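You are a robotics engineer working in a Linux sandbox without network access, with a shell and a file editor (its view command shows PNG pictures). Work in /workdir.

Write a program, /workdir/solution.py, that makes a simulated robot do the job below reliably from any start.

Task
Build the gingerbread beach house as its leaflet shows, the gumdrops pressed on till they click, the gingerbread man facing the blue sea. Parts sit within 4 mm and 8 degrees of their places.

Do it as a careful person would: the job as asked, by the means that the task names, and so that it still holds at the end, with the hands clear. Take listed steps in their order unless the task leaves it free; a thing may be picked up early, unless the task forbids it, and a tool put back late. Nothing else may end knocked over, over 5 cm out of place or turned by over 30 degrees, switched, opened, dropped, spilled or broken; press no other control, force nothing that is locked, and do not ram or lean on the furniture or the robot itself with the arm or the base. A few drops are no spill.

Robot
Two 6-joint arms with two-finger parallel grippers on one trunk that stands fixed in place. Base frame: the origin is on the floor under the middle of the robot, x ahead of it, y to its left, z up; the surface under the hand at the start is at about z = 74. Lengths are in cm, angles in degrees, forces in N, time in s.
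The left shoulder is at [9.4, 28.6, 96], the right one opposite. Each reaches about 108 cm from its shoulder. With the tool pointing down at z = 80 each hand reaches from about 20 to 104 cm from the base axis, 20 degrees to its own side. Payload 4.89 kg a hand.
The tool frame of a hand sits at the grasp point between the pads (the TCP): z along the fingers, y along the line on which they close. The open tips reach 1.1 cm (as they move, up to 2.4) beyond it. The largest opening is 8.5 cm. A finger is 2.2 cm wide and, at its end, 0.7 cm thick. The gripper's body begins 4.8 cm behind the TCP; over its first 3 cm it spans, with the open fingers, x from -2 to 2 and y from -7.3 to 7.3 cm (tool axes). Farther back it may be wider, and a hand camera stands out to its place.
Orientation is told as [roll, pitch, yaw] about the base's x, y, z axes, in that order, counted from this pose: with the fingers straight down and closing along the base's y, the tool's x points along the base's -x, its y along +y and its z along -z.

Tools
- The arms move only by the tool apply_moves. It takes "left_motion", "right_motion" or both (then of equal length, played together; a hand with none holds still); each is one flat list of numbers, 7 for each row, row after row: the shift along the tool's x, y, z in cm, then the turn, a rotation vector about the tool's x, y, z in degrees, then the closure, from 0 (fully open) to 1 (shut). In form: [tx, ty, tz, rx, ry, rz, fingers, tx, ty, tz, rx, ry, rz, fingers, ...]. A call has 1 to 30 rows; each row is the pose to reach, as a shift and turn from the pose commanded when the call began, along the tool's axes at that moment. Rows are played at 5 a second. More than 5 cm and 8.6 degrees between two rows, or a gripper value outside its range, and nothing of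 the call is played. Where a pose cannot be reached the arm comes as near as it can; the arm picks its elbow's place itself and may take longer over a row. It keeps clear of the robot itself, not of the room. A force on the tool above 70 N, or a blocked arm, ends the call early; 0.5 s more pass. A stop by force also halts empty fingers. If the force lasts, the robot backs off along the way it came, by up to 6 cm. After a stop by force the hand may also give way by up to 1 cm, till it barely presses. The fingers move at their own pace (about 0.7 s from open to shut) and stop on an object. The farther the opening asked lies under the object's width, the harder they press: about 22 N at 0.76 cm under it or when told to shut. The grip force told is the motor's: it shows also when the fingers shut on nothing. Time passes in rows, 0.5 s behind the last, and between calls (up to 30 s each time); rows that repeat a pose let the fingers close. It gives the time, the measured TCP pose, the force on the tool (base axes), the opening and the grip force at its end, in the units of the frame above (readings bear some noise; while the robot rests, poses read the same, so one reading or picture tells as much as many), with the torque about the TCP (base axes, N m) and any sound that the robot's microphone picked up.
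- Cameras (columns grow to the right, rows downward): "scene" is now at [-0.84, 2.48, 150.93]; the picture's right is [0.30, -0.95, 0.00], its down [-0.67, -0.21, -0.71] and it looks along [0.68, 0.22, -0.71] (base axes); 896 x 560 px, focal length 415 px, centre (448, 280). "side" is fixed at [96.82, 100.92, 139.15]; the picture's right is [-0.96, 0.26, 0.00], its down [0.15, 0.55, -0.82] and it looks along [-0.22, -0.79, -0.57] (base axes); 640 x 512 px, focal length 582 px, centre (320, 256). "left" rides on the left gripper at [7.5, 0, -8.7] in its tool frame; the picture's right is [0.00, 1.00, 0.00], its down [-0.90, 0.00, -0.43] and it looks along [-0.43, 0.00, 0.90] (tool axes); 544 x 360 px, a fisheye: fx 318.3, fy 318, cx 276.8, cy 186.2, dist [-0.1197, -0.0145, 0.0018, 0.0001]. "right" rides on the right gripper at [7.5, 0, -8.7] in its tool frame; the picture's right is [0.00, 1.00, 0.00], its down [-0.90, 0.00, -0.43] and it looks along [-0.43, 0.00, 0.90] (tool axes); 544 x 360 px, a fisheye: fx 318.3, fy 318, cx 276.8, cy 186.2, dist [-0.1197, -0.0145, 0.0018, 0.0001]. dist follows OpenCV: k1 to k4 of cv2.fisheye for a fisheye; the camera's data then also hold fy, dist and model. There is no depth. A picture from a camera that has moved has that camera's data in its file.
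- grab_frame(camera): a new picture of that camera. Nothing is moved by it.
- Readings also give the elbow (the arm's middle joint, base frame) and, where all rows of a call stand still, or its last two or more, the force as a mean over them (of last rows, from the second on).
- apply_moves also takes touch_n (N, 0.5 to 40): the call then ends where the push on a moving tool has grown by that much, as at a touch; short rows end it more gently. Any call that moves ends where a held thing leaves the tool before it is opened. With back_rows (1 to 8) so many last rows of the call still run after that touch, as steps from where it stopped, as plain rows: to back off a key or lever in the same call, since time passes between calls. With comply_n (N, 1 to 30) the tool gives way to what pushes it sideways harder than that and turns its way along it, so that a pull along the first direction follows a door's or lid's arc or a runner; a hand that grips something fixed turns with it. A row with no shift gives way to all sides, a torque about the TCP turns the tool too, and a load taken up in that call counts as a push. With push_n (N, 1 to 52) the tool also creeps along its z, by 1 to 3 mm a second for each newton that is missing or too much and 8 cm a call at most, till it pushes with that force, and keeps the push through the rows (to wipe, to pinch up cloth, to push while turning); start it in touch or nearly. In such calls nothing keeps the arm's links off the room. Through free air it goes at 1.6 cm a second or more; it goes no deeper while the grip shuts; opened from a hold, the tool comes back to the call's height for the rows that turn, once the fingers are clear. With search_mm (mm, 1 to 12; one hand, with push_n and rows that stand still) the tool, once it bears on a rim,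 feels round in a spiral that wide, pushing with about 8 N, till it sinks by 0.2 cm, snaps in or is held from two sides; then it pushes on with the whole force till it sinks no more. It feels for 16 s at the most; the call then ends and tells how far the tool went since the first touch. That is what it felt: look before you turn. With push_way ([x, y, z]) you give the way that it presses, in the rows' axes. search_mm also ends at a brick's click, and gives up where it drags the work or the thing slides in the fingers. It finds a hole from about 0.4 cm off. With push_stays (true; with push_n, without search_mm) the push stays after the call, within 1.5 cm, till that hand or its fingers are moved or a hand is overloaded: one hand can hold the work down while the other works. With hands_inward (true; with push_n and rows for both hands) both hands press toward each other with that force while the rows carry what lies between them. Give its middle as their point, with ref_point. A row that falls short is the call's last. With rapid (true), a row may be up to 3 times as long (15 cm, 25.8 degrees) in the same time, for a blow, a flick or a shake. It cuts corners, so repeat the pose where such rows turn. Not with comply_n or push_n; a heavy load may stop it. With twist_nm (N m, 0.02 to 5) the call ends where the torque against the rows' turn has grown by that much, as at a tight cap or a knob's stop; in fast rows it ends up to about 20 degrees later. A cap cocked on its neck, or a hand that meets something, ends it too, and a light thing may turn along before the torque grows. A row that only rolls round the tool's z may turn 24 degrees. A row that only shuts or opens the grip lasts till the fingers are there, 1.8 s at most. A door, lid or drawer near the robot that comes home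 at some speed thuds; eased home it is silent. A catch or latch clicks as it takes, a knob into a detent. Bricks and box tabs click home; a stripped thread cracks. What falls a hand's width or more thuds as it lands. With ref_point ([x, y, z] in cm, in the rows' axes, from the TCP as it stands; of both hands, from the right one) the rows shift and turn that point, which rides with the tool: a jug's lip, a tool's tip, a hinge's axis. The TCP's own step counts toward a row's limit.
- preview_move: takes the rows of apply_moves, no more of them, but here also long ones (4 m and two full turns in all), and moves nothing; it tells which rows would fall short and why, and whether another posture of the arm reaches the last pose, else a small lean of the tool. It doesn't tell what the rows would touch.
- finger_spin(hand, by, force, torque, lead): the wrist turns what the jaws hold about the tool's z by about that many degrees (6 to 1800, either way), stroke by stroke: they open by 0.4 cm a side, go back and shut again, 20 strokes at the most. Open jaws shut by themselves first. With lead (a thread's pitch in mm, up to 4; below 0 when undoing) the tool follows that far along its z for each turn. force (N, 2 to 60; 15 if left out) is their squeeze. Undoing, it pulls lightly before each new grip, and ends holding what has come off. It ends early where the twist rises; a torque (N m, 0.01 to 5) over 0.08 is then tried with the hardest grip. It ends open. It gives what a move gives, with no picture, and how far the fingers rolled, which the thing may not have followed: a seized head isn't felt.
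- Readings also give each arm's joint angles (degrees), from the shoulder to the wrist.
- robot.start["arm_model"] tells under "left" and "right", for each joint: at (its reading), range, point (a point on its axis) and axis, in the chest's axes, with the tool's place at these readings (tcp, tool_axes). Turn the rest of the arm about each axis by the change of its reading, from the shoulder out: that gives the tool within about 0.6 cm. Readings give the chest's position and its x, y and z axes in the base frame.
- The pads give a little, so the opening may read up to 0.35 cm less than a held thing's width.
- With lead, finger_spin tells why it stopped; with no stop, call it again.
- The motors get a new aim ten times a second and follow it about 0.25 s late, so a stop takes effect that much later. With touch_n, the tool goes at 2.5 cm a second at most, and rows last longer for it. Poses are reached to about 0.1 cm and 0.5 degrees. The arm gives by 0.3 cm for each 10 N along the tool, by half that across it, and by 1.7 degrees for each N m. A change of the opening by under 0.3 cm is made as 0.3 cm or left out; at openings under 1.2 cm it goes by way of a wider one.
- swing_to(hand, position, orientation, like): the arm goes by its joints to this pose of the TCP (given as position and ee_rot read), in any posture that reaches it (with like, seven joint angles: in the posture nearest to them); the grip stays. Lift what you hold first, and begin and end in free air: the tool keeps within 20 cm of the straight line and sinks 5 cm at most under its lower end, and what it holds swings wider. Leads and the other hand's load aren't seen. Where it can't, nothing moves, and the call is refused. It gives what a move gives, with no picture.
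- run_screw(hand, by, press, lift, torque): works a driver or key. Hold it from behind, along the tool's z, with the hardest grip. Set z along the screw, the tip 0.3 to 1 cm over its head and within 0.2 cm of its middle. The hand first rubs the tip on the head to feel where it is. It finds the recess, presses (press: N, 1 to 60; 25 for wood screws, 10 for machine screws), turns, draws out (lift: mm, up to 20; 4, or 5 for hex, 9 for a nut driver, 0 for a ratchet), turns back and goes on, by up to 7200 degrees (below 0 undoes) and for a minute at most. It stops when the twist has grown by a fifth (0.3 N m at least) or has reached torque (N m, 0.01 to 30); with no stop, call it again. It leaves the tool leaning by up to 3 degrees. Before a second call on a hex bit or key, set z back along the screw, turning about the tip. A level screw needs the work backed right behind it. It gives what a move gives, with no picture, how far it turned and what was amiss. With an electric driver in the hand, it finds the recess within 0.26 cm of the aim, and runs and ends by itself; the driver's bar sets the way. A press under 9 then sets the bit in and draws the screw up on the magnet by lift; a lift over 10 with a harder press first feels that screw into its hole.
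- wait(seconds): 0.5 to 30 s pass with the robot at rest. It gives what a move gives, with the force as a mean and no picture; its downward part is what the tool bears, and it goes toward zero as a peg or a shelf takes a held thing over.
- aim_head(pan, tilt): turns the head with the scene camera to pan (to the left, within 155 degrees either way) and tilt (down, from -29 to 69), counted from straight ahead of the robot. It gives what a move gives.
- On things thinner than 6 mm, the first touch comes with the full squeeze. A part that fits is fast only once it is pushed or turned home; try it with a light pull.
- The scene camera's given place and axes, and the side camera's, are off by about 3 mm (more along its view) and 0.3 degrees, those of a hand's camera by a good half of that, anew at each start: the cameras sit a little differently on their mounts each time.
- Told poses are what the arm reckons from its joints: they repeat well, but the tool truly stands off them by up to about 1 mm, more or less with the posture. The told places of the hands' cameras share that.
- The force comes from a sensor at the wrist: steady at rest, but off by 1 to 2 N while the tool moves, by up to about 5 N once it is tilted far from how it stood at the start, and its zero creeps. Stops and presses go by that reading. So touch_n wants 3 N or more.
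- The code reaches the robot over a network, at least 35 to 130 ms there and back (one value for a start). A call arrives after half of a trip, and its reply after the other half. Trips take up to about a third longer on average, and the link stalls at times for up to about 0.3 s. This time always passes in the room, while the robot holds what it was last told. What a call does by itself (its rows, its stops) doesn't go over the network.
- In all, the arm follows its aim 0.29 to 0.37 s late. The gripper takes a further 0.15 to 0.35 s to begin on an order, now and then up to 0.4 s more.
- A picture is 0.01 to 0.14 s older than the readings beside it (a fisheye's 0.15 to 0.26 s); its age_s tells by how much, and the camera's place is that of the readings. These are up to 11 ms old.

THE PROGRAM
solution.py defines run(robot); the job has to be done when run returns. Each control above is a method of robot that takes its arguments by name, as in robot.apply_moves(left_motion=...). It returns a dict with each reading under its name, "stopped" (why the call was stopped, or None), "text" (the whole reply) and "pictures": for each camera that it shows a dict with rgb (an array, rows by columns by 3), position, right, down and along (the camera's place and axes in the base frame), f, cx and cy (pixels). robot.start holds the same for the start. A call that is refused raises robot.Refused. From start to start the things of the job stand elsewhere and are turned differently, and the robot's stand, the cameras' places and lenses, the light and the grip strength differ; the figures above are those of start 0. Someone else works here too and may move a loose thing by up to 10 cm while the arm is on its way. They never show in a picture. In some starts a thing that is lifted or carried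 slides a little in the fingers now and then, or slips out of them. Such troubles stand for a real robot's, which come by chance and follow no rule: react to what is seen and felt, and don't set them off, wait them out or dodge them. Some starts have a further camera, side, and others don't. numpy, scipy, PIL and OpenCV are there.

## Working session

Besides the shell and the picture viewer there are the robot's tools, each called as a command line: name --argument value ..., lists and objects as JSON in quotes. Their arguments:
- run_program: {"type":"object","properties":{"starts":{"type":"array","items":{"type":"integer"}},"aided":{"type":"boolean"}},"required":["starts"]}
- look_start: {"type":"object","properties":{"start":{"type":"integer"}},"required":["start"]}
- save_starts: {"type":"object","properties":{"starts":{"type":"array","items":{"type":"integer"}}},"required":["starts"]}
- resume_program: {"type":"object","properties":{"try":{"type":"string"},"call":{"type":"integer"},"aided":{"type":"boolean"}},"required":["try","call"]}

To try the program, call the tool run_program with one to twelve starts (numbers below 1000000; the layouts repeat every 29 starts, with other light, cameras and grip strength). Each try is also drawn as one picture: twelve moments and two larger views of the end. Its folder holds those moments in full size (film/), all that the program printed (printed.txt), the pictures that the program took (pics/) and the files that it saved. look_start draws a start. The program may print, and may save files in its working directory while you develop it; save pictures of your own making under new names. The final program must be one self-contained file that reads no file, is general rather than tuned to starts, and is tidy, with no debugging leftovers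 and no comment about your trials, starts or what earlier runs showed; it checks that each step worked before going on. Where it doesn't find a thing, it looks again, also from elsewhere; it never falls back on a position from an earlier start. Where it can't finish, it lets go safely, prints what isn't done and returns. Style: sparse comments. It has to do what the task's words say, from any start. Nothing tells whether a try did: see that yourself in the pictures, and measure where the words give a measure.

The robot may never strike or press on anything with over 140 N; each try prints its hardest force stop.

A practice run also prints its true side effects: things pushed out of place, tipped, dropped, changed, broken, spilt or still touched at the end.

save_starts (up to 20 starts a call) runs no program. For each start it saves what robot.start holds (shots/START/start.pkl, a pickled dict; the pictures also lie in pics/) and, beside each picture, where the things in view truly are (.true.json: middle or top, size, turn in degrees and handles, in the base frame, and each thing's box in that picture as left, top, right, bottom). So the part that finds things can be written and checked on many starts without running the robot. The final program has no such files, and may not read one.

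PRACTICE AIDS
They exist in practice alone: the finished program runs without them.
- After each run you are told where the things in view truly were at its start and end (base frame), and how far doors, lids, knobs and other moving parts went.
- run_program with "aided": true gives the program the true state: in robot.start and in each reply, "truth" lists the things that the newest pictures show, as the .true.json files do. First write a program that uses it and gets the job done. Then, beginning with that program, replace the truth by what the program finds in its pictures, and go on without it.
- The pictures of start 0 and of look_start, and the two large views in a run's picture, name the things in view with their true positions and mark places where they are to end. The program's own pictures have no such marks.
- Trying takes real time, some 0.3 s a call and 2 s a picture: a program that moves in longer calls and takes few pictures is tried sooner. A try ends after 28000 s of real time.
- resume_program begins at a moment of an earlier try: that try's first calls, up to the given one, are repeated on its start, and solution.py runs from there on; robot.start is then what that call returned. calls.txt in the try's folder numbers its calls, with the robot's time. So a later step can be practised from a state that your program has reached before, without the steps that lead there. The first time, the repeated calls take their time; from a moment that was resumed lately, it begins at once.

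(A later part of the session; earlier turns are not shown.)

```bash
cd /workdir && cat src/50_task.py exp/log.py exp/run1.py exp/sh.sh build.py common.py exp/off.py
```

```text
# ---------------------------------------------------------------- the job


class Trouble(Exception):
    pass


class Part:
    def __init__(self, kind, pose):
        self.kind, self.pose, self.place = kind, pose, None

    def cloud(self):
        return apply(self.pose, self.kind.cloud)


class Builder:
    def __init__(self, robot):
        self.robot = robot
        self.hand = Hand(robot, "left")
        self.mount = inverse(self.hand.pose) @ View(robot.start["pictures"]["left"]).told
        self.fix, self.balance = np.eye(4), 1.0
        self.ground = 74.9
        self.parts, self.fixed, self.held = [], [], None
        self.surroundings = np.zeros((0, 3))

    # ---- looking

    def snap(self):
        view = View(self.robot.grab_frame(camera="left")["pictures"]["left"], self.balance)
        view.pose = view.told @ self.fix
        view.tool = view.told @ inverse(self.mount)
        view.hide_fingers(view.tool, self.hand.width)
        return view

    def view_pose(self, point, yaw, distance, tilt=0):
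        """A reachable tool pose whose camera looks at the point."""
        for more in range(0, 22, 3):
            pose = tool((0, 0, 0), yaw, tilt + more * np.sign(np.cos(np.radians(yaw))))
            pose = shifted(pose, point - apply(pose @ self.mount, (0, 0, distance)))
            if reachable(pose, 0.5):
                break
        return within_reach(pose)

    def look_from(self, pose):
        self.hand.move(pose, rest=2)
        return self.snap()

    def find_board(self):
        other = Hand(self.robot, "right")
        other.move(tool((40, -40, 110), 0))
        self.hand.move(tool((40, 55, 110), 0), rest=2)
        scene = Slices([View(self.robot.grab_frame(camera="scene")["pictures"]["scene"])], frame((75, 20, 0)), 100, 120, 0.5)
        self.mat = scene.mat(self.ground)
        scene.free[outside_by(self.mat, scene.points) > 0] = 0
        board = scene.find_standing(BOARD, self.ground)[0][1]
        middle = apply(board, (3.6, -0.8, 0))
        views = [self.look_from(self.view_pose(middle, yaw, distance, tilt)) for yaw, distance, tilt in (
            (100, 24, 0), (55, 23, -10), (5, 23, 0), (-45, 22, -15), (-45, 27, 15), (-100, 23, 0), (-150, 24, -10))]
        sand = apply(board, np.insert(np.mgrid[-3:3:0.5, -3:3:0.5].reshape(2, -1).T, 2, 0, 1))
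        self.balance = SAND / np.median([pick(view.rgb, view.project(sand)) for view in views], axis=(0, 1, 2))
        for view in views:
            view.rgb *= self.balance
        board = Slices(views, board, 44, 36).find_standing(BOARD, self.ground)[0][1]
        board = refine(BOARD.openings, board, views, freedom(1.5, (0, 0, 5)), 1.2)[0]
        self.board, self.fix, share = calibrate(board, views)
        self.ground = self.board[2, 3] - BOARD.stand
        log('board', self.board[:3, 3], heading(self.board), self.fix[:3, 3], share)
        return views

    def survey(self, views):
        sides = np.roll(self.mat, -1, 0) - self.mat
        lengths = np.linalg.norm(sides, axis=1)
        long = sides[lengths.argmax()]
        centre = frame((*self.mat.mean(0), self.ground), np.degrees(np.arctan2(long[1], long[0])))
        if centre[0, 1] < 0:
            centre = centre @ frame(yaw=180)
        length, width, facing = lengths.max(), lengths.min(), heading(centre) + 90
        spots = [(x, y, 0) for y, order in ((-0.25, 1), (0.25, -1)) for x in np.linspace(0.4, -0.4, 5)[::order]]
        spots = [(0.4, 0.25, -90), (0.35, -0.3, -90), (0.1, -0.1, -90), (-0.25, -0.25, -90)] + spots[::-1] + [
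            (0.42, -0.25, 90), (0.3, 0.25, 90), (0.05, -0.3, 90), (-0.3, -0.35, 90), (-0.35, -0.05, 90), (-0.3, 0.2, 90)]
        spots.sort(key=lambda spot: spot[2])
        for x, y, turn in spots:
            yaw = (facing + turn + 180) % 360 - 180
            views.append(self.look_from(self.view_pose(apply(centre, (x * length, y * width, 0)), yaw, 29)))
        slices = Slices(views, centre, length + 14, width + 14)
        self.mat = slices.mat(self.ground)
        slices.free[outside_by(self.mat, slices.points) > 6] = 0
        slices.exclude(apply(self.board, BOARD.cloud))
        self.fixed = [apply(self.board, BOARD.cloud)]
        for kind in (DECK, ROOF, PALM, GABLE, WALL, SURFBOARD, TRUNK, MAN, STILT, RIDGE, RED_DROP, GREEN_DROP):
            count = sum(step[0] is kind for step in STEPS)
            rated = []
            for score, pose in slices.find_standing(kind, self.ground, count + 3):
                near = nearest_views(views, pose[:3, 3] + kind.cuts[-1] * UP, 8)
                pose, share = refine(kind.shapes, pose, near, freedom((1, 1, 0.5), (0, 0, 5)), 0.5)
                rated.append((score * share, pose))
            for score, pose in sorted(rated, key=lambda entry: -entry[0])[:count]:
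                log('found', kind.name, score, unkit(pose[:3, 3]), heading(pose))
                self.parts.append(Part(kind, pose))
                slices.exclude(self.parts[-1].cloud())
                if kind.holder is not None:
                    self.fixed.append(apply(pose, kind.holder))
        self.map_surroundings(Slices(views, centre, length + 40, width + 40, 1.0))

    def map_surroundings(self, slices):
        """Whatever is not bare table beside and behind the mat counts as tall."""
        for part in self.parts:
            slices.exclude(part.cloud(), 2.0)
        behind = apply(inverse(slices.centre), slices.points)[..., 1] > apply(
            inverse(slices.centre), np.insert(self.mat, 2, 0, 1))[:, 1].min() + 3
        taken = (slices.cut("sand", self.ground - 0.9) < 0.45) & (outside_by(self.mat, slices.points) > 1)
        taken = ndimage.binary_opening(taken & behind & (slices.free > 0), iterations=2)
        depth = ndimage.distance_transform_edt(taken)
        self.surroundings = np.concatenate([
            slices.points[(depth >= ring) & (depth < ring + 1.2)] * [1, 1, 0] + (self.ground + height) * UP
            for height in range(0, 33, 2) for ring in [max(1, (height - 6) / 2.5)]])

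    def obstacles(self, but=None):
        return np.concatenate([self.surroundings] + self.fixed + [p.cloud() for p in self.parts if p is not but])

    # ---- moving

    def travel(self, goal, rest=2):
        """Goes up, across and down, no higher than the things on the way call for."""
        hand = self.hand
        cloud = self.obstacles(self.held)
        tree = cKDTree(cloud)
        load = apply(self.in_hand, self.held.kind.cloud[::3]) if self.held else np.zeros((0, 3))

        def clear(pose):
            carried = apply(pose, load)
            return (min(height_over(pose, hand.opening, self.ground)) > 1.0 and clearances(pose, hand.opening, cloud).min() > 1.0
                    and (carried[:, 2] > self.ground + 1.5).all()
                    and np.isinf(tree.query(carried, distance_upper_bound=1.0)[0]).all())

        for lift in np.arange(0, 24, 1.5):
            level = min(hand.pose[2, 3], goal[2, 3]) + lift
            first, last = (within_reach(shifted(pose, max(level - pose[2, 3], 0) * UP)) for pose in (hand.pose, goal))
            if all(clear(within_reach(pose)) for pose in between(first, last, 1.5)):
                break
        log('travel lift', lift)
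        way = between(hand.pose, first, 3) + [within_reach(pose) for pose in between(first, last, 4)] + between(last, goal, 2.5)
        hand.follow(way + [goal] * rest)
        if hand.stopped:
            raise Trouble("the hand was stopped on its way")

    def plan(self, part, place, depth, fussy=True):
        kind = part.kind
        cloud = self.obstacles(part)
        here = Site(cloud, part.pose[:3, 3], self.ground, 1.6)
        there = Site(cloud, (self.board @ place)[:3, 3], self.ground, depth + 0.4)
        places = [self.board @ place @ turn for turn in turns(kind)]
        return best_grasp(grasps(kind), kind.cloud, part.pose, places, here, there)

    def do_step(self, kind, place, depth):
        hand = self.hand
        plans = [(self.plan(part, place, depth), part) for part in self.parts if part.kind is kind and part.place is None]
        (cost, grasp, width, goal), part = min(plans, key=lambda entry: entry[0][0])
        if grasp is None:
            raise Trouble("no grasp for " + kind.name)
        final = inverse(self.board) @ goal
        pose = part.pose @ grasp
        log('\nSTEP', kind.name, cost, unkit(part.pose[:3, 3]), tool_angles(pose), tool_angles(goal @ grasp))
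        hand.opening = max(width + SPARE, 3.5)
        over = kind.cloud[:, 2].max() - kind.band[0]
        hover = within_reach(backed(pose, over + 3))
        side = within_reach(shifted(hover @ frame((0, 5, 0)), 3 * UP))
        self.travel(side)
        views = [self.snap()]
        self.travel(hover)
        views.append(self.snap())
        found, share = refine(kind.shapes, part.pose, views, freedom((0.5, 0.5, 0.15), (0.5, 0.5, 3)), 0.5)
        log('relook', share, found[:3, 3] - part.pose[:3, 3], rotation_vector(found @ inverse(part.pose)))
        part.pose = found
        pose = part.pose @ grasp
        hand.opening = width + SPARE
        hand.move(backed(pose, over + 0.8), rest=1)
        hand.move(pose, step=0.5, touch_n=5, rest=1)
        log('at grasp', (pose - hand.pose)[:3, 3])
        hand.grip(max(width - kind.squeeze, 0))
        self.held, self.in_hand = part, inverse(hand.pose) @ part.pose
        self.in_hand[1, 3] = inverse(grasp)[1, 3]
        self.robot.watch = kind.name, hand
        self.snap()
        top = shifted(hand.pose, 1.6 * UP)
        hand.follow(between(hand.pose, top, 0.6) + between(top, backed(top, BACK), 1.5) + [backed(top, BACK)])
        self.snap()
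        seat = self.board @ final @ inverse(self.in_hand)
        self.travel(backed(shifted(seat, (depth + 0.4) * UP), BACK))
        view = self.snap()
        board, share = refine(BOARD.openings, self.board, [view], freedom((0.2, 0.2, 0), (0, 0, 0.2)), 0.3)
        log('board again', share, board[:3, 3] - self.board[:3, 3])
        above = shifted(seat, (depth + 0.4) * UP)
        hand.move(above, step=0.8, rest=1)
        hand.move(above, rest=1)
        hand.move(shifted(seat, -0.4 * UP), step=0.2, touch_n=4)
        hand.grip(hand.opening, 2)
        log('short', (hand.pose - seat)[:3, 3], hand.force)
        if hand.pose[2, 3] - seat[2, 3] > 0.35 or "gumdrop" in kind.name:
            hand.play([hand.pose] * 3, push_n=15, search_mm=3, push_way=[float(x) for x in -hand.pose[2, :3]])
            log('searched', (hand.pose - seat)[:3, 3], hand.force, hand.reply['text'][:60], hand.reply['text'][-330:])
        self.snap()
        hand.grip(width + SPARE)
        self.robot.watch = None
        self.held, part.pose, part.place = None, self.board @ final, final
        hand.move(backed(hand.pose, over + 3), step=1.2, rest=2)
        view = self.snap()
        found, share = refine(kind.shapes, part.pose, [view], freedom((0.5, 0.5, 0.3), (2, 2, 3)), 0.4)
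        log('placed', share, (inverse(self.board) @ found - final)[:3, 3], rotation_vector(found @ inverse(part.pose)))


import time
LOG=open('log.txt','w')
def fmt(x):
    return str(np.round(x,2).tolist()) if isinstance(x,(np.ndarray,np.floating,float)) else str(x)
def log(*a):
    LOG.write(' '.join(map(fmt,a))+'\n');LOG.flush()
def kit(u,v,z):
    k=np.sqrt(.5);return np.array([80-k*u+k*v,25-k*u-k*v,z])
def unkit(X):
    k=np.sqrt(.5);X=np.asarray(X,float);return np.stack([-k*(X[...,0]-80)-k*(X[...,1]-25),k*(X[...,0]-80)-k*(X[...,1]-25),X[...,2]],-1)
class Spy:
    def __init__(s,r):
        s.r=r;s.start=r.start;s.Refused=r.Refused;s.n=0;s.watch=None;s.keys=set(r.start);s.truth=r.start.get('truth',[]);s.t0=time.time();s.pics=0
    def __getattr__(s,k):
        def f(**kw):
            o=getattr(s.r,k)(**kw);s.n+=1
            new={a:o[a] for a in o if a not in s.keys and 'mean' not in a and 'joints allow' not in a}
            T=o.get('truth') or []
            if T: s.truth=T
            if k=='grab_frame':
                s.pics+=1;log(f'  #{s.n} pic',kw['camera'],s.pics);return o
            rows=len(kw.get('left_motion',[]))//7;x=''
            if s.watch and T:
                roll,pitch,yaw=o['left_ee_rot'];P=frame(o['left_position'],yaw,pitch,roll)@DOWNWARD
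                C=[t for t in T if s.watch[0].split()[-1] in t['name']]
                if C:
                    t=min(C,key=lambda t:np.linalg.norm(t['centre']-P[:3,3]));x=f"held {fmt(apply(inverse(P),t['centre']))} y{t['yaw']-round(yaw):.0f} t{t['tilt']}"
            log(f'  #{s.n} t{o["clock"]:.0f}/{time.time()-s.t0:.0f}',rows,{a:b for a,b in kw.items() if 'motion' not in a and a!='push_way'} or '',unkit(o['left_position']),'F',o.get('left_mean force',o['left_force']),'w',o['left_grip_width'],o['left_finger_force'],(o['stopped'] or '')[:60],new or '',x)
            return o
        return f
def run(robot):
    robot=Spy(robot);b=Builder(robot)
    b.survey(b.find_board())
    for step in STEPS:
        try: b.do_step(*step)
        except Trouble as e: log('TROUBLE',e);print(e);return
    b.travel(tool((60,25,105),-45));robot.grab_frame(camera='scene')
    for t in robot.truth: log(t['name'],unkit(t['centre'])-[-5.55,9.32,0],t['yaw'],t['tilt'],t['foot_top_z'])
#!/bin/bash
# sh.sh log stepnumber [first last]
awk -v k=$2 '/^STEP/{n++} n==k' $1 | grep -v -E "pic left|travel lift|^$" | sed -E 's/stopped in row ([0-9]+) \(left hand\): the force on the tool changed/TOUCH\1/; s/\{.stopped in row [0-9]+ \(left hand\).: "the force on the tool changed by as much[^}]*\}//; s/ +/ /g' | cut -c1-${5:-260} | sed -n "${3:-1},${4:-99}p"
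import sys,glob
# usage: build.py [extra files...]; 'upto=NN' limits the modules
upto=99;extra=[];out='solution.py'
for a in sys.argv[1:]:
    if a.startswith('upto='): upto=int(a[5:])
    elif a.startswith('out='): out=a[4:]
    else: extra.append(a)
fs=[f for f in sorted(glob.glob('src/[0-9]*.py')) if int(f[4:6])<=upto]
open(out,'w').write((''.join(open(f).read() for f in fs+extra)).rstrip()+'\n')
import numpy as np, cv2, pickle, json, glob
def project(p,X):
    X=np.asarray(X,float)-np.asarray(p['position'])
    x=X@np.asarray(p['right']);y=X@np.asarray(p['down']);z=X@np.asarray(p['along'])
    if p.get('model')=='fisheye':
        r=np.hypot(x,y);t=np.arctan2(r,z);k=p['dist'];t2=t*t
        s=t*(1+t2*(k[0]+t2*(k[1]+t2*(k[2]+t2*k[3]))))/np.maximum(r,1e-9)
        return np.stack([p['f']*x*s+p['cx'],p['fy']*y*s+p['cy']],-1)
    return np.stack([p['f']*x/z+p['cx'],p['f']*y/z+p['cy']],-1)
def ortho(p,c,yaw,w,h,z,res):
    a=np.radians(yaw);u=np.array([np.cos(a),np.sin(a),0]);v=np.array([-np.sin(a),np.cos(a),0])
    i,j=np.meshgrid(np.arange(int(w*res)),np.arange(int(h*res)))
    X=np.array([c[0],c[1],z])+((i+.5)/res-w/2)[...,None]*u+(h/2-(j+.5)/res)[...,None]*v
    m=project(p,X).astype(np.float32)
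    return cv2.remap(p['rgb'],m[...,0],m[...,1],cv2.INTER_CUBIC)
def start(s): return pickle.load(open(f'shots/{s}/start.pkl','rb'))
def save(n,im): cv2.imwrite(n,im[...,::-1])
from scipy.spatial.transform import Rotation as Rot
R0=np.diag([-1.,1,-1])
def rot(v): return Rot.from_rotvec(np.asarray(v,float),degrees=True).as_matrix()
def rotvec(R): return Rot.from_matrix(R).as_rotvec(degrees=True)
def rz(a): return rot([0,0,a])
def tool(yaw,tilt=0): return rz(yaw)@rot([0,-tilt,0])@R0
def kit(u,v,z):
    k=np.sqrt(.5);return np.array([80-k*u+k*v,25-k*u-k*v,z])
def unkit(X):
    k=np.sqrt(.5);X=np.asarray(X,float);return np.stack([-k*(X[...,0]-80)-k*(X[...,1]-25),k*(X[...,0]-80)-k*(X[...,1]-25),X[...,2]],-1)
def camR(p):
    M=np.stack([p['right'],p['down'],p['along']],1);U,_,V=np.linalg.svd(M);return U@V
def plane(p,o,a,b,w,h,res):
    i,j=np.meshgrid(np.arange(int(w*res)),np.arange(int(h*res)))
    X=np.asarray(o,float)+((i+.5)/res-w/2)[...,None]*np.asarray(a)+(h/2-(j+.5)/res)[...,None]*np.asarray(b)
    m=project(p,X).astype(np.float32)
    return cv2.remap(np.ascontiguousarray(p['rgb']),m[...,0],m[...,1],cv2.INTER_CUBIC)
def grid(im,w,h,res,step=1.0):
    im=im.copy();o=im.copy()
    for x in np.arange(-np.floor(w/2/step)*step,w/2,step):
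        c=int(round((x+w/2)*res));cv2.line(o,(c,0),(c,im.shape[0]),(0,255,255),1);cv2.putText(im,f'{x:g}',(c+2,12),0,.4,(255,0,255),1)
    for y in np.arange(-np.floor(h/2/step)*step,h/2,step):
        c=int(round((h/2-y)*res));cv2.line(o,(0,c),(im.shape[1],c),(0,255,255),1);cv2.putText(im,f'{y:g}',(2,c-2),0,.4,(255,0,255),1)
    return cv2.addWeighted(im,.7,o,.3,0)
def corr(p,c):
    R=camR(p);q=dict(p);q['position']=p['position']+R@c[:3];R=R@rot(c[3:6]);q['right'],q['down'],q['along']=R.T;return q
U=kit(1,0,0)-kit(0,0,0);V=kit(0,1,0)-kit(0,0,0);Z=np.array([0,0,1.])
def load(run,cam='left',skip=True):
    out=[]
    for f in sorted(glob.glob(f'{run}/pics/*_{cam}.json')):
        if skip and f.split('/')[-1].startswith('000_'): continue
        p={k:(np.array(v) if isinstance(v,list) else v) for k,v in json.load(open(f)).items()}
        p['rgb']=cv2.imread(f[:-5]+'.png')[...,::-1].copy();p['file']=f;out.append(p)
    return out
def tile(ims,n):
    ims=list(ims);ims+=[np.zeros_like(ims[0])]*(-len(ims)%n)
    return np.vstack([np.hstack(ims[i:i+n]) for i in range(0,len(ims),n)])
import sys,pickle,glob,json,time;sys.path.insert(0,'/workdir')
import common as cm
from common import kit,unkit,load,tile,save
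from sol import *
np.set_printoptions(suppress=True,linewidth=200)
MOUNT0=frame((7.51,0,-8.75));MOUNT0[:3,:3]=np.array([[0,1,0],[-.9026,0,-.4305],[-.4305,0,.9026]]).T
def truth(s):
    T={}
    for f in glob.glob(f'shots/{s%29}/pics/*.true.json'):
        for t in json.load(open(f))['things']: T[(t['name'],tuple(t['centre']))]=t
    return list(T.values())
def views(run,B,opening=8.5):
    P=load(run);V=[View(p) for p in P]
    X=apply(B,np.array([[x,y,0] for x in np.linspace(-3,3,7) for y in np.linspace(-3,3,7)]))
    ref=np.median(np.concatenate([pick(v.rgb,v.project(X))[:,0] for v in V[-7:]]),0)
    V=[View(p,SAND/ref) for p in P]
    for v in V: v.hide_fingers(v.told@inverse(MOUNT0),opening)
    return V
def draw(v,items,half=None,scale=3,reach=.2):
    im=np.clip(v.rgb,0,255).astype(np.uint8);im[v.usable==0]=im[v.usable==0]//2+30
    im=cv2.resize(im,None,fx=scale,fy=scale,interpolation=cv2.INTER_CUBIC)
    for shapes,T in items:
        X,m,s,w=edge_offsets(v,shapes,T,reach)
        if not len(X): continue
        for a,b,k in zip(v.project(X),v.project(X+m*s[:,None]),w):
            cv2.circle(im,tuple(np.round((a+.5)*scale-.5).astype(int).tolist()),1,(255,0,255) if k>0 else (0,0,255),-1)
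            if k>0: cv2.circle(im,tuple(np.round((b+.5)*scale-.5).astype(int).tolist()),1,(0,255,255),-1)
    if half:
        c=(v.project(items[0][1][:3,3]+[0,0,half[1]])+.5)*scale;im=cv2.getRectSubPix(im,(half[0]*2,half[0]*2),tuple(c.tolist()))
    return im
```

```bash
cd /workdir && ls runs/009_start123 runs/009_start119; grep -n STEP runs/009_start123/log.txt | cut -c1-200; for k in 5 6 7; do exp/sh.sh runs/009_start123/log.txt $k; done
```

```text
runs/009_start119:
calls.txt
film
film.png
log.txt
pics
printed.txt
solution.py

runs/009_start123:
calls.txt
film
film.png
log.txt
pics
printed.txt
solution.py
80:STEP stilt 0.47 [30.08, -12.76, 74.79] [-14.89, -14.0, 0.0] [-0.1, -13.97, 0.05]
110:STEP stilt 0.05 [20.51, -12.74, 74.76] [-0.07, 0.0, 0.0] [-0.08, 0.03, 0.05]
148:STEP stilt 0.03 [25.31, -12.76, 74.79] [-15.1, 0.0, -0.0] [-15.08, 0.05, 0.04]
187:STEP stilt 0.07 [15.72, -12.74, 74.74] [-15.06, 0.0, 0.0] [-0.08, 0.03, 0.05]
226:STEP deck 5.53 [-26.77, 10.46, 74.89] [-135.12, 38.0, -0.0] [-135.13, 38.01, -0.07]
266:STEP green gumdrop 0.45 [10.99, -16.46, 74.84] [0.04, -14.0, 0.0] [-0.1, -13.97, 0.05]
306:STEP red gumdrop 0.02 [18.59, 8.53, 74.93] [-15.07, 0.0, -0.0] [-0.08, 0.03, 0.05]
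346:STEP green gumdrop 0.2 [19.5, -9.37, 74.95] [-30.08, 0.0, -0.0] [-15.08, 0.05, 0.04]
386:STEP red gumdrop 0.22 [-10.6, -16.53, 74.97] [-14.82, 0.0, 0.0] [-0.08, 0.03, 0.05]
425:STEP gable 0.87 [-28.26, -3.91, 75.96] [44.94, -14.0, -0.0] [44.9, -14.01, 0.06]
465:STEP gable 1.48 [-28.28, 0.68, 76.0] [44.93, -20.0, 0.0] [44.89, -20.01, 0.06]
505:STEP wall 1.42 [-28.28, -13.11, 74.9] [44.88, -0.0, 0.0] [-45.08, 0.06, 0.01]
545:STEP wall 0.69 [-28.27, -8.52, 74.89] [45.12, 0.0, 0.0] [-45.08, 0.06, 0.01]
585:STEP roof 1.41 [-12.2, -9.55, 74.92] [14.94, -26.0, 0.0] [18.1, 5.03, -16.68]
615:STEP roof 1.04 [-3.0, -9.55, 74.83] [15.15, 14.0, -0.0] [14.5, -16.47, 17.46]
653:STEP ridge 1.15 [-19.57, -9.52, 76.2] [-45.0, -8.0, 0.0] [-45.09, -7.94, 0.01]
683:STEP palm trunk 0.05 [28.69, 2.25, 74.69] [-29.89, 0.0, -0.0] [-15.08, 0.05, 0.04]
713:STEP palm top 0.13 [19.19, 2.23, 74.84] [-30.02, 0.0, 0.0] [-0.08, 0.03, 0.05]
STEP deck 5.53 [-26.77, 10.46, 74.89] [-135.12, 38.0, -0.0] [-135.13, 38.01, -0.07]
 #141 t240/449 25 [-21.75, 13.52, 84.8] F [-1.2, -1.37, 0.98] w 3.56 0.1 
 #143 t242/452 6 [-23.24, 10.47, 81.78] F [-0.81, -1.81, 0.32] w 3.56 0.0 
relook 0.92 [0.03, -0.01, -0.02] [0.11, -0.01, 0.02]
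 #145 t244/455 2 [-24.69, 10.5, 79.99] F [-2.0, -2.0, -0.3] w 2.56 0.1 
 #146 t245/457 6 {'touch_n': 5} [-25.94, 10.59, 78.39] F [-1.6, -1.9, 1.2] w 2.56 0.0 
at grasp [-0.06, 0.07, -0.02]
 #147 t247/462 3 [-25.94, 10.58, 78.39] F [-1.35, -1.66, 0.98] w 1.32 26.3 
 #149 t249/467 7 [-23.81, 10.49, 82.78] F [-0.7, -2.1, 0.2] w 1.28 25.6 held [-0.84, -0.02, 2.36] y0 t0
 #151 t252/472 11 [-2.59, 9.23, 87.59] F [-1.21, -1.86, 0.05] w 1.28 25.7 held [-0.84, 0.09, 2.38] y0 t0
board again 0.0 [0.0, 0.0, 0.0]
 #153 t254/476 6 [-4.74, 9.28, 84.95] F [-1.2, -1.6, -0.3] w 1.28 25.1 held [-0.85, -0.03, 2.45] y0 t0
 #154 t255/478 2 [-4.7, 9.23, 84.84] F [-1.0, -1.2, 0.3] w 1.28 25.4 held [-0.87, -0.03, 2.42] y0 t0
 #155 t257/483 12 {'touch_n': 4} [-4.69, 9.24, 84.81] F [-0.8, -1.5, 1.4] w 1.28 25.7 TOUCH4 held [-0.9, 0.02, 2.36] y0 t0
 #156 t258/487 2 [-4.69, 9.24, 84.81] F [-0.97, -1.58, 1.41] w 1.28 25.1 held [-0.9, 0.02, 2.36] y0 t0
short [-0.05, -0.02, 1.82] [-0.97, -1.58, 1.41]
 #157 t275/550 3 {'push_n': 15, 'search_mm': 3} [-4.89, 9.26, 84.82] F [-0.93, -2.01, 7.53] w 1.28 25.5 {'the left tool went since the first touch': [0.12, 0.15, 0.02]} held [-0.85, -0.01, 2.41] y0 t0
searched [0.11, 0.11, 1.83] [-0.93, -2.01, 7.53] clock: 275.1
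left_position: [90.01, 21.91, 84.82]
left_ee_ro 115.4, 90.6, 90.0, -19.9]
right_elbow: [-10.58, -35.29, 134.6]
left joints allow a turn about the tool's z of: [40.0, -300.0]
the left tool went since the first touch: [0.12, 0.15, 0.02]
chest position: [-0.01, -0.02, 96.0]
chest axes: [[1.0, 0.0, 0.0003], [0.0, 1.0, 0.0001], [-0.0003, -0.0001, 1.0]]
head pan, tilt: [10.5, 45.8]
 #159 t277/557 3 [-4.88, 9.26, 84.83] F [-1.27, -1.63, 0.59] w 2.6 0.0 held [-1.06, 0.28, 2.26] y2 t0
 #160 t279/559 6 [-2.27, 9.17, 87.74] F [-0.78, -2.69, 0.19] w 2.6 0.0 
placed 0.43 [-0.16, 0.15, 0.14] [3.84, -0.12, 1.58]
STEP green gumdrop 0.45 [10.99, -16.46, 74.84] [0.04, -14.0, 0.0] [-0.1, -13.97, 0.05]
 #162 t287/568 25 [8.54, -20.94, 85.17] F [-0.56, -0.69, -0.44] w 3.52 0.0 
 #164 t289/570 6 [12.01, -17.44, 82.01] F [-0.24, -0.38, -0.12] w 3.52 0.0 
relook 0.7 [0.02, -0.05, 0.01] [-0.02, -0.04, 0.1]
 #166 t290/572 2 [11.73, -17.03, 79.94] F [0.1, -0.4, -0.2] w 2.92 0.1 
 #167 t292/574 6 {'touch_n': 5} [11.17, -16.64, 77.72] F [-0.1, -0.7, 0.1] w 2.92 0.0 
at grasp [-0.08, -0.06, 0.01]
 #168 t294/578 3 [11.17, -16.64, 77.73] F [0.1, -0.72, 0.17] w 1.64 13.7 
 #170 t296/583 7 [11.8, -17.27, 82.72] F [0.4, -0.8, 0.2] w 1.64 13.1 
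 #172 t299/589 14 [-10.44, 12.98, 87.81] F [0.09, -0.81, -0.15] w 1.64 12.8 
board again 0.07 [0.03, -0.03, -0.0]
 #174 t301/595 6 [-11.16, 13.62, 84.73] F [-0.3, -1.1, 7.6] w 1.64 13.4 
 #175 t303/602 2 [-11.08, 13.58, 84.51] F [-0.7, -0.9, 12.5] w 1.68 15.0 
 #176 t304/611 10 {'touch_n': 4} [-11.08, 13.51, 84.54] F [-0.1, -0.5, 2.7] w 1.68 14.0 TOUCH4 
 #177 t305/616 2 [-11.04, 13.5, 84.54] F [0.13, -0.4, 2.37] w 1.68 14.1 
short [-0.1, 0.01, 1.5] [0.13, -0.4, 2.37]
 #178 t322/706 3 {'push_n': 15, 'search_mm': 3} [-11.02, 13.74, 84.51] F [-0.3, -0.69, 7.76] w 1.68 13.7 {'the left tool went since the first touch': [0.12, -0.2, -0.01]} 
searched [0.06, -0.17, 1.47] [-0.3, -0.69, 7.76] clock: 322.4
left_position: [97.51, 23.08, 84.51]
left_ee_ro 5.4, 90.6, 90.0, -19.9]
right_elbow: [-10.6, -35.28, 134.61]
left joints allow a turn about the tool's z of: [170.0, -170.0]
the left tool went since the first touch: [0.12, -0.2, -0.01]
chest position: [-0.01, -0.01, 96.0]
chest axes: [[1.0, 0.0, 0.0003], [0.0, 1.0, 0.0001], [-0.0003, -0.0001, 1.0]]
head pan, tilt: [10.5, 45.8]
 #180 t325/718 3 [-11.01, 13.74, 84.51] F [-0.64, -0.59, 1.52] w 3.0 0.1 
 #181 t326/724 6 [-10.27, 12.96, 88.33] F [0.06, -0.86, -0.08] w 3.0 0.0 
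placed 0.25 [-0.33, 0.5, 0.16] [-0.06, 0.19, 0.06]
STEP red gumdrop 0.02 [18.59, 8.53, 74.93] [-15.07, 0.0, -0.0] [-0.08, 0.03, 0.05]
 #183 t332/731 11 [14.28, 6.07, 85.14] F [-0.52, -0.59, -1.11] w 3.48 0.0 
 #185 t334/733 6 [18.6, 8.51, 82.1] F [0.13, -0.73, -0.28] w 3.48 0.1 
relook 0.83 [0.06, -0.08, -0.11] [-0.03, -0.06, -0.06]
 #187 t335/736 2 [18.6, 8.58, 79.72] F [0.4, -0.9, -0.6] w 3.0 0.0 
 #188 t337/738 6 {'touch_n': 5} [18.58, 8.71, 77.51] F [-0.1, -1.2, -0.1] w 3.0 0.0 
at grasp [-0.08, 0.05, -0.0]
 #189 t339/741 3 [18.58, 8.71, 77.52] F [-0.14, -0.78, -0.12] w 1.68 14.4 
 #191 t341/745 7 [18.6, 8.7, 82.62] F [0.3, -0.8, -2.3] w 1.68 14.3 
 #193 t344/750 12 [-11.36, 4.87, 87.67] F [-0.19, -0.95, -0.93] w 1.68 14.6 
board again 0.3 [-0.03, -0.04, -0.0]
 #195 t346/756 6 [-11.35, 4.9, 84.51] F [-0.7, -0.4, 7.6] w 1.68 14.4 
 #196 t347/761 2 [-11.38, 4.84, 84.33] F [-1.2, -1.6, 12.8] w 1.68 15.3 
 #197 t348/768 10 {'touch_n': 4} [-11.38, 4.91, 84.34] F [-0.4, -0.4, 2.9] w 1.72 15.4 TOUCH3 
 #198 t350/774 2 [-11.36, 4.81, 84.34] F [-0.35, -0.89, 1.6] w 1.72 15.5 
short [-0.02, 0.02, 1.47] [-0.35, -0.89, 1.6]
 #199 t367/896 3 {'push_n': 15, 'search_mm': 3} [-11.56, 4.83, 84.34] F [-0.45, -0.62, 6.83] w 1.72 14.9 {'the left tool went since the first touch': [0.14, 0.17, -0.01]} 
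searched [0.14, 0.15, 1.47] [-0.45, -0.62, 6.83] clock: 366.9
left_position: [91.59, 29.76, 84.34]
left_ee_ro .4, 90.6, 90.0, -19.9]
right_elbow: [-10.61, -35.31, 134.61]
left joints allow a turn about the tool's z of: [170.0, -170.0]
the left tool went since the first touch: [0.14, 0.17, -0.01]
chest position: [-0.02, -0.02, 96.0]
chest axes: [[1.0, 0.0, 0.0003], [0.0, 1.0, 0.0001], [-0.0003, -0.0001, 1.0]]
head pan, tilt: [10.5, 45.8]
 #201 t370/907 3 [-11.56, 4.83, 84.39] F [-0.28, -0.27, -1.12] w 2.92 0.0 
 #202 t371/909 6 [-11.56, 4.82, 88.31] F [-0.3, -0.93, -1.07] w 2.92 0.1 
placed 0.57 [-0.58, 0.66, 0.39] [0.05, 0.51, -0.1]
```

```bash
cd /workdir && for s in 119 125; do exp/sh.sh runs/009_start$s/log.txt 16; done; grep -n "70 N\|above" runs/009_start119/log.txt | cut -c1-300
```

```text
STEP ridge 1.15 [-19.54, -9.41, 76.16] [-44.98, -8.0, 0.0] [-45.1, -8.01, -0.06]
 #367 t658/1720 15 [-24.55, -10.01, 85.07] F [0.28, 0.69, 0.09] w 3.48 0.1 
 #369 t660/1723 6 [-19.52, -10.17, 82.2] F [0.44, 0.68, -0.03] w 3.48 0.1 
relook 0.81 [0.01, 0.06, 0.06] [0.0, 0.0, -0.23]
 #371 t661/1725 2 [-19.58, -9.74, 79.98] F [0.2, 0.6, -0.1] w 2.08 0.0 
 #372 t662/1727 4 {'touch_n': 5} [-19.66, -9.7, 78.6] F [0.3, 0.3, 0.3] w 2.08 0.0 
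at grasp [0.0, -0.1, -0.05]
 #373 t664/1733 3 [-19.63, -9.63, 79.07] F [-0.59, -0.07, 2.07] w 0.0 0.1 stopped in row 3 (left hand): the force on the tool passed i {'stops so far': '1, the hardest at 70 N', 'stopped in row 3 (left hand)': 'the force on the tool passed its limit at 70 N (t
 #375 t666/1738 7 [-19.62, -10.13, 83.87] F [0.2, 0.4, -0.5] w 0.32 0.1 {'stops so far': '1, the hardest at 70 N'} held [0.41, -0.07, 7.69] y-90 t23
 #377 t669/1741 11 [-5.54, 8.78, 96.47] F [0.06, 0.48, -0.24] w 0.32 0.0 {'stops so far': '1, the hardest at 70 N'} held [20.89, 14.01, 17.52] y-90 t23
board again 0.4 [0.02, -0.01, 0.0]
 #379 t671/1744 6 [-5.58, 9.17, 92.96] F [0.1, 0.2, 0.3] w 0.32 0.1 {'stops so far': '1, the hardest at 70 N'} held [20.8, 13.95, 13.99] y-90 t23
 #380 t672/1745 2 [-5.56, 9.19, 92.95] F [0.2, 0.1, 0.5] w 0.32 0.1 {'stops so far': '1, the hardest at 70 N'} held [20.69, 14.13, 13.99] y-90 t23
 #381 t675/1752 7 {'touch_n': 4} [-5.53, 9.26, 91.82] F [-0.1, 0.6, 2.9] w 0.32 0.2 {'stops so far': '1, the hardest at 70 N'} held [20.67, 13.9, 13.06] y-90 t23
 #382 t676/1761 2 [-5.52, 9.26, 91.8] F [0.19, 0.61, 2.72] w 0.32 0.1 {'stops so far': '1, the hardest at 70 N'} held [20.61, 13.96, 13.05] y-90 t23
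short [0.02, -0.05, -0.26] [0.19, 0.61, 2.72]
 #384 t678/1775 3 [-5.54, 9.24, 91.71] F [0.75, 1.21, 2.63] w 2.16 0.0 {'stops so far': '1, the hardest at 70 N'} held [20.61, 13.89, 12.99] y-90 t23
 #385 t680/1783 6 [-5.52, 8.75, 95.31] F [0.16, 0.63, -0.51] w 2.11 0.0 {'stops so far': '1, the hardest at 70 N'} 
placed 0.22 [-0.37, -0.0, 0.01] [0.0, -0.0, 0.06]
STEP ridge 1.15 [-19.56, -9.43, 76.29] [-44.8, -8.0, -0.0] [-45.06, -8.05, 0.02]
 #367 t631/1419 16 [-24.61, -10.13, 85.31] F [0.93, 0.24, -0.12] w 3.52 0.0 
 #369 t633/1421 6 [-19.55, -10.16, 82.31] F [0.53, 0.31, -0.45] w 3.52 0.1 
relook 0.77 [-0.06, 0.05, 0.01] [-0.05, -0.05, -0.32]
 #371 t634/1423 2 [-19.56, -9.79, 80.07] F [0.5, 0.3, -0.3] w 2.12 0.0 
 #372 t636/1425 4 {'touch_n': 5} [-19.58, -9.77, 78.66] F [0.4, 0.4, 0.1] w 2.12 0.0 
at grasp [0.03, -0.06, -0.03]
 #373 t638/1431 3 [-19.62, -9.71, 79.06] F [0.15, 0.19, 3.29] w 0.0 0.2 
 #375 t640/1436 7 [-19.54, -9.77, 80.59] F [1.1, 0.3, -0.5] w 0.36 0.0 stopped in row 4 (left hand): the held thing left the tool; {'stopped in row 4 (left hand)': 'the held thing left the tool; the commanded pose is now the measured one'} held [0.26, 0.04, 4.
 #377 t643/1440 12 [-5.5, 8.64, 96.42] F [0.47, 0.17, -0.33] w 0.36 0.1 held [20.66, 14.06, 17.56] y-90 t23
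board again 0.39 [0.02, 0.01, -0.0]
 #379 t645/1443 6 [-5.6, 9.14, 93.06] F [0.6, 0.3, -0.4] w 0.36 0.0 held [20.68, 13.97, 14.17] y-90 t23
 #380 t646/1444 2 [-5.54, 9.23, 92.96] F [0.4, 0.5, -0.1] w 0.36 0.0 held [20.76, 14.03, 14.06] y-90 t23
 #381 t648/1454 7 {'touch_n': 4} [-5.56, 9.09, 91.91] F [0.8, 0.3, 1.7] w 0.32 0.1 TOUCH7 held [20.47, 14.01, 13.04] y-90 t23
 #382 t650/1461 2 [-5.56, 9.09, 91.92] F [0.8, 0.41, 1.3] w 0.32 0.1 held [20.47, 14.01, 13.05] y-90 t23
short [-0.03, 0.05, -0.19] [0.8, 0.41, 1.3]
 #384 t651/1471 3 [-5.61, 9.06, 91.95] F [1.42, 0.93, 1.4] w 2.12 0.1 held [20.45, 13.97, 13.08] y-90 t23
 #385 t653/1477 6 [-5.53, 8.61, 95.53] F [0.54, 0.15, -0.47] w 2.12 0.0 
placed 0.24 [-0.44, 0.19, 0.04] [0.06, 0.04, 0.09]
620:  #373 t664/1733 3  [-19.63, -9.63, 79.07] F [-0.59, -0.07, 2.07] w 0.0 0.1 stopped in row 3 (left hand): the force on the tool passed i {'stops so far': '1, the hardest at 70 N', 'stopped in row 3 (left hand)': 'the force on the tool passed its limit at 70 N (the readings are from after the sto
622:  #375 t666/1738 7  [-19.62, -10.13, 83.87] F [0.2, 0.4, -0.5] w 0.32 0.1  {'stops so far': '1, the hardest at 70 N'} held [0.41, -0.07, 7.69] y-90 t23
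625:  #377 t669/1741 11  [-5.54, 8.78, 96.47] F [0.06, 0.48, -0.24] w 0.32 0.0  {'stops so far': '1, the hardest at 70 N'} held [20.89, 14.01, 17.52] y-90 t23
628:  #379 t671/1744 6  [-5.58, 9.17, 92.96] F [0.1, 0.2, 0.3] w 0.32 0.1  {'stops so far': '1, the hardest at 70 N'} held [20.8, 13.95, 13.99] y-90 t23
629:  #380 t672/1745 2  [-5.56, 9.19, 92.95] F [0.2, 0.1, 0.5] w 0.32 0.1  {'stops so far': '1, the hardest at 70 N'} held [20.69, 14.13, 13.99] y-90 t23
630:  #381 t675/1752 7 {'touch_n': 4} [-5.53, 9.26, 91.82] F [-0.1, 0.6, 2.9] w 0.32 0.2  {'stops so far': '1, the hardest at 70 N'} held [20.67, 13.9, 13.06] y-90 t23
631:  #382 t676/1761 2  [-5.52, 9.26, 91.8] F [0.19, 0.61, 2.72] w 0.32 0.1  {'stops so far': '1, the hardest at 70 N'} held [20.61, 13.96, 13.05] y-90 t23
634:  #384 t678/1775 3  [-5.54, 9.24, 91.71] F [0.75, 1.21, 2.63] w 2.16 0.0  {'stops so far': '1, the hardest at 70 N'} held [20.61, 13.89, 12.99] y-90 t23
635:  #385 t680/1783 6  [-5.52, 8.75, 95.31] F [0.16, 0.63, -0.51] w 2.11 0.0  {'stops so far': '1, the hardest at 70 N'} 
641:  #387 t684/1790 12  [23.91, 1.0, 96.62] F [0.23, 0.48, -0.4] w 3.52 0.1  {'stops so far': '1, the hardest at 70 N'} 
644:  #389 t686/1792 6  [28.8, 2.35, 93.63] F [0.64, 0.12, -0.43] w 3.52 0.2  {'stops so far': '1, the hardest at 70 N'} 
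647:  #391 t688/1794 2  [28.64, 2.36, 91.38] F [0.6, 0.4, 0.1] w 2.4 0.0  {'stops so far': '1, the hardest at 70 N'} 
648:  #392 t691/1797 12 {'touch_n': 5} [28.76, 2.33, 86.02] F [0.3, 0.2, -0.1] w 2.4 0.1  {'stops so far': '1, the hardest at 70 N'} 
650:  #393 t692/1803 3  [28.77, 2.33, 86.03] F [0.41, 0.47, -0.3] w 1.12 11.3  {'stops so far': '1, the hardest at 70 N'} 
652:  #395 t695/1809 7  [28.76, 2.33, 91.12] F [0.9, 0.5, -0.9] w 1.12 11.3  {'stops so far': '1, the hardest at 70 N'} held [0.03, 0.05, 4.42] y-105 t0
655:  #397 t697/1816 10  [7.25, 11.95, 91.69] F [0.59, 0.61, -0.11] w 1.12 11.1  {'stops so far': '1, the hardest at 70 N'} held [0.04, 0.02, 4.39] y-105 t0
658:  #399 t699/1820 6  [7.21, 12.05, 88.16] F [0.4, 0.6, -0.3] w 1.12 11.1  {'stops so far': '1, the hardest at 70 N'} held [0.06, 0.06, 4.36] y-105 t1
659:  #400 t700/1822 2  [7.19, 12.04, 88.17] F [0.6, 0.5, 0.1] w 1.12 11.1  {'stops so far': '1, the hardest at 70 N'} held [0.05, 0.07, 4.37] y-105 t0
660:  #401 t703/1831 12 {'touch_n': 4} [7.13, 12.01, 86.38] F [-0.1, 0.3, 0.3] w 1.12 11.1 stopped in row 12 (left hand): the force on the tool changed {'stops so far': '1, the hardest at 70 N', 'stopped in row 12 (left hand)': "the force on the tool changed by as much as was asked; the commanded po
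661:  #402 t704/1837 2  [7.13, 12.01, 86.38] F [-0.27, 0.62, -0.01] w 1.12 11.1  {'stops so far': '1, the hardest at 70 N'} held [0.06, 0.0, 4.38] y-105 t0
664:  #404 t707/1848 3  [7.13, 12.01, 86.38] F [-0.06, 0.67, 0.05] w 2.44 0.1  {'stops so far': '1, the hardest at 70 N'} held [0.06, 0.07, 4.38] y-105 t0
665:  #405 t709/1851 9  [7.2, 11.95, 94.03] F [0.22, 0.5, -1.02] w 2.44 0.1  {'stops so far': '1, the hardest at 70 N'} 
671:  #407 t713/1857 9  [14.55, 1.2, 84.64] F [0.18, 0.26, -0.58] w 3.55 0.0  {'stops so far': '1, the hardest at 70 N'} 
674:  #409 t715/1860 6  [19.28, 2.37, 81.85] F [0.59, 0.34, -0.29] w 3.55 0.0  {'stops so far': '1, the hardest at 70 N'} 
677:  #411 t717/1863 2  [19.24, 2.37, 79.62] F [1.0, 0.6, -0.2] w 2.95 0.2  {'stops so far': '1, the hardest at 70 N'} 
678:  #412 t719/1864 5 {'touch_n': 5} [19.25, 2.39, 77.95] F [0.1, 0.5, -0.4] w 2.95 0.1  {'stops so far': '1, the hardest at 70 N'} 
680:  #413 t720/1870 3  [19.24, 2.38, 77.95] F [0.32, 0.62, 0.0] w 1.63 8.1  {'stops so far': '1, the hardest at 70 N'} 
682:  #415 t723/1876 7  [19.21, 2.42, 83.07] F [0.5, 0.5, -0.6] w 1.63 8.6  {'stops so far': '1, the hardest at 70 N'} held [0.08, 0.07, 2.27] y-105 t0
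685:  #417 t725/1880 9  [7.13, 11.98, 95.36] F [0.45, 0.6, -0.36] w 1.63 8.7  {'stops so far': '1, the hardest at 70 N'} held [0.04, 0.01, 2.26] y-105 t0
688:  #419 t727/1884 6  [7.09, 12.01, 91.84] F [0.4, 0.0, -0.7] w 1.63 8.3  {'stops so far': '1, the hardest at 70 N'} held [0.09, 0.12, 2.24] y-105 t0
689:  #420 t728/1886 2  [7.0, 11.91, 91.88] F [0.4, -0.1, -0.1] w 1.63 7.9  {'stops so far': '1, the hardest at 70 N'} held [0.08, 0.09, 2.28] y-105 t0
690:  #421 t731/1893 9 {'touch_n': 4} [7.09, 11.97, 90.52] F [0.4, 0.7, 0.5] w 1.63 8.4 stopped in row 9 (left hand): the force on the tool changed  {'stops so far': '1, the hardest at 70 N', 'stopped in row 9 (left hand)': "the force on the tool changed by as much as was asked; the commanded pose n
691:  #422 t732/1899 2  [7.09, 11.97, 90.52] F [0.51, 0.66, 0.22] w 1.63 8.2  {'stops so far': '1, the hardest at 70 N'} held [0.06, 0.1, 2.32] y-105 t0
694:  #424 t734/1906 3  [7.09, 11.97, 90.53] F [0.44, 0.59, -0.02] w 2.92 0.2  {'stops so far': '1, the hardest at 70 N'} held [0.06, 0.1, 2.33] y-106 t0
695:  #425 t736/1908 6  [7.11, 11.92, 94.39] F [0.32, 0.7, -0.96] w 2.92 0.0  {'stops so far': '1, the hardest at 70 N'} 
701:  #427 t742/1916 27  [32.72, -0.79, 87.55] F [-0.4, 5.91, -0.68] w 3.52 0.1  {'stops so far': '1, the hardest at 70 N'} 
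704:  #429 t744/1919 6  [32.74, -5.84, 84.63] F [-0.36, 6.03, -0.96] w 3.52 0.0  {'stops so far': '1, the hardest at 70 N'} 
707:  #431 t746/1921 2  [30.87, -5.8, 83.3] F [-0.4, 5.4, -0.7] w 1.8 0.1  {'stops so far': '1, the hardest at 70 N'} 
708:  #432 t749/1924 8 {'touch_n': 5} [28.19, -5.82, 81.57] F [-1.2, 5.5, -1.4] w 1.8 0.1  {'stops so far': '1, the hardest at 70 N'} 
710:  #433 t750/1930 3  [28.21, -5.83, 81.57] F [-0.65, 5.84, -0.75] w 0.55 21.8  {'stops so far': '1, the hardest at 70 N'} 
712:  #435 t753/1936 7  [31.11, -5.87, 85.08] F [-0.1, 5.8, -1.2] w 0.55 21.4  {'stops so far': '1, the hardest at 70 N'} held [-2.21, -0.0, 2.42] y0 t1
715:  #437 t755/1943 10  [11.57, 5.01, 85.17] F [-0.58, 5.9, -0.81] w 0.55 21.7  {'stops so far': '1, the hardest at 70 N'} held [-2.21, 0.01, 2.39] y0 t0
718:  #439 t757/1948 6  [8.6, 4.96, 83.36] F [-0.9, 5.5, -1.4] w 0.55 21.5  {'stops so far': '1, the hardest at 70 N'} held [-2.2, -0.09, 2.38] y0 t0
719:  #440 t758/1950 2  [8.61, 4.95, 83.24] F [-0.8, 5.5, -1.2] w 0.55 21.9  {'stops so far': '1, the hardest at 70 N'} held [-2.18, -0.08, 2.39] y0 t0
720:  #441 t761/1960 9 {'touch_n': 4} [8.62, 4.94, 81.85] F [-0.3, 5.9, -0.1] w 0.55 21.9 stopped in row 9 (left hand): the force on the tool changed  {'stops so far': '1, the hardest at 70 N', 'stopped in row 9 (left hand)': "the force on the tool changed by as much as was asked; the commanded pose
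721:  #442 t762/1967 2  [8.61, 4.94, 81.85] F [-0.73, 5.79, -0.34] w 0.55 21.7  {'stops so far': '1, the hardest at 70 N'} held [-2.19, -0.06, 2.39] y0 t0
724:  #444 t764/1977 3  [8.61, 4.94, 81.85] F [-0.73, 5.82, -0.58] w 1.8 0.1  {'stops so far': '1, the hardest at 70 N'} held [-2.27, -0.06, 2.45] y0 t0
725:  #445 t766/1981 7  [13.01, 4.89, 84.87] F [-0.27, 5.93, -1.38] w 1.8 0.2  {'stops so far': '1, the hardest at 70 N'} 
731:  #447 t774/1990 30  [17.78, -10.81, 90.99] F [0.53, -0.48, -0.39] w 3.48 0.1  {'stops so far': '1, the hardest at 70 N'} 
732:  #448 t775/1991 1  [17.89, -10.86, 90.88] F [0.2, -0.5, -0.5] w 3.48 0.2  {'stops so far': '1, the hardest at 70 N'} 
735:  #450 t777/1994 6  [17.73, -5.81, 88.0] F [0.68, -0.37, -0.11] w 3.48 0.0  {'stops so far': '1, the hardest at 70 N'} 
738:  #452 t778/1997 2  [18.16, -5.84, 85.73] F [0.6, -0.7, 0.0] w 1.8 0.1  {'stops so far': '1, the hardest at 70 N'} 
739:  #453 t781/2000 9 {'touch_n': 5} [18.65, -5.88, 82.12] F [0.4, 0.0, -0.1] w 1.8 0.1  {'stops so far': '1, the hardest at 70 N'} 
741:  #454 t783/2003 3  [18.66, -5.89, 82.12] F [0.3, 0.16, -0.17] w 0.55 21.4  {'stops so far': '1, the hardest at 70 N'} 
743:  #456 t785/2007 7  [18.17, -5.87, 87.2] F [0.0, -0.4, -1.2] w 0.55 21.0  {'stops so far': '1, the hardest at 70 N'} held [-0.34, 0.03, 3.49] y-180 t0
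746:  #458 t788/2012 9  [3.44, 2.5, 87.46] F [0.24, -0.67, -0.32] w 0.55 21.3  {'stops so far': '1, the hardest at 70 N'} held [-0.32, 0.04, 3.45] y-180 t0
749:  #460 t790/2016 6  [3.87, 2.5, 84.07] F [0.3, 0.1, 0.0] w 0.55 20.7  {'stops so far': '1, the hardest at 70 N'} held [-0.37, -0.03, 3.45] y-179 t0
750:  #461 t791/2017 2  [3.9, 2.6, 84.08] F [-0.2, -0.5, -0.3] w 0.55 21.2  {'stops so far': '1, the hardest at 70 N'} held [-0.36, -0.01, 3.46] y-179 t0
751:  #462 t794/2024 12 {'touch_n': 4} [3.91, 2.6, 82.52] F [0.2, -0.4, 0.5] w 0.55 21.0 stopped in row 11 (left hand): the force on the tool changed {'stops so far': '1, the hardest at 70 N', 'stopped in row 11 (left hand)': "the force on the tool changed by as much as was asked; the commanded pose
752:  #463 t795/2028 2  [3.89, 2.5, 82.52] F [0.24, -0.53, -0.18] w 0.55 21.3  {'stops so far': '1, the hardest at 70 N'} held [-0.34, 0.04, 3.41] y-179 t0
754:  #464 t812/2122 3 {'push_n': 15, 'search_mm': 3} [3.74, 2.6, 82.42] F [-0.46, -1.11, 7.41] w 0.55 21.5  {'the left tool went since the first touch': [0.14, 0.04, -0.1], 'stops so far': '1, the hardest at 70 N'} held [-0.34, 0.09, 3.31] y-180 t2
763:stops so far: 1, the hardest at 70 N
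765:  #466 t814/2132 3  [3.75, 2.57, 82.42] F [-0.11, -0.13, -0.61] w 1.8 0.0  {'stops so far': '1, the hardest at 70 N'} held [-0.2, 0.08, 3.33] y-180 t0
766:  #467 t816/2135 7  [2.67, 2.58, 87.84] F [0.27, -0.21, -0.98] w 1.8 0.0  {'stops so far': '1, the hardest at 70 N'} 
770:  #469 t820/2140 17  [14.21, -14.16, 104.99] F [0.17, 0.6, -0.58] w 1.8 0.1  {'stops so far': '1, the hardest at 70 N'} 
```

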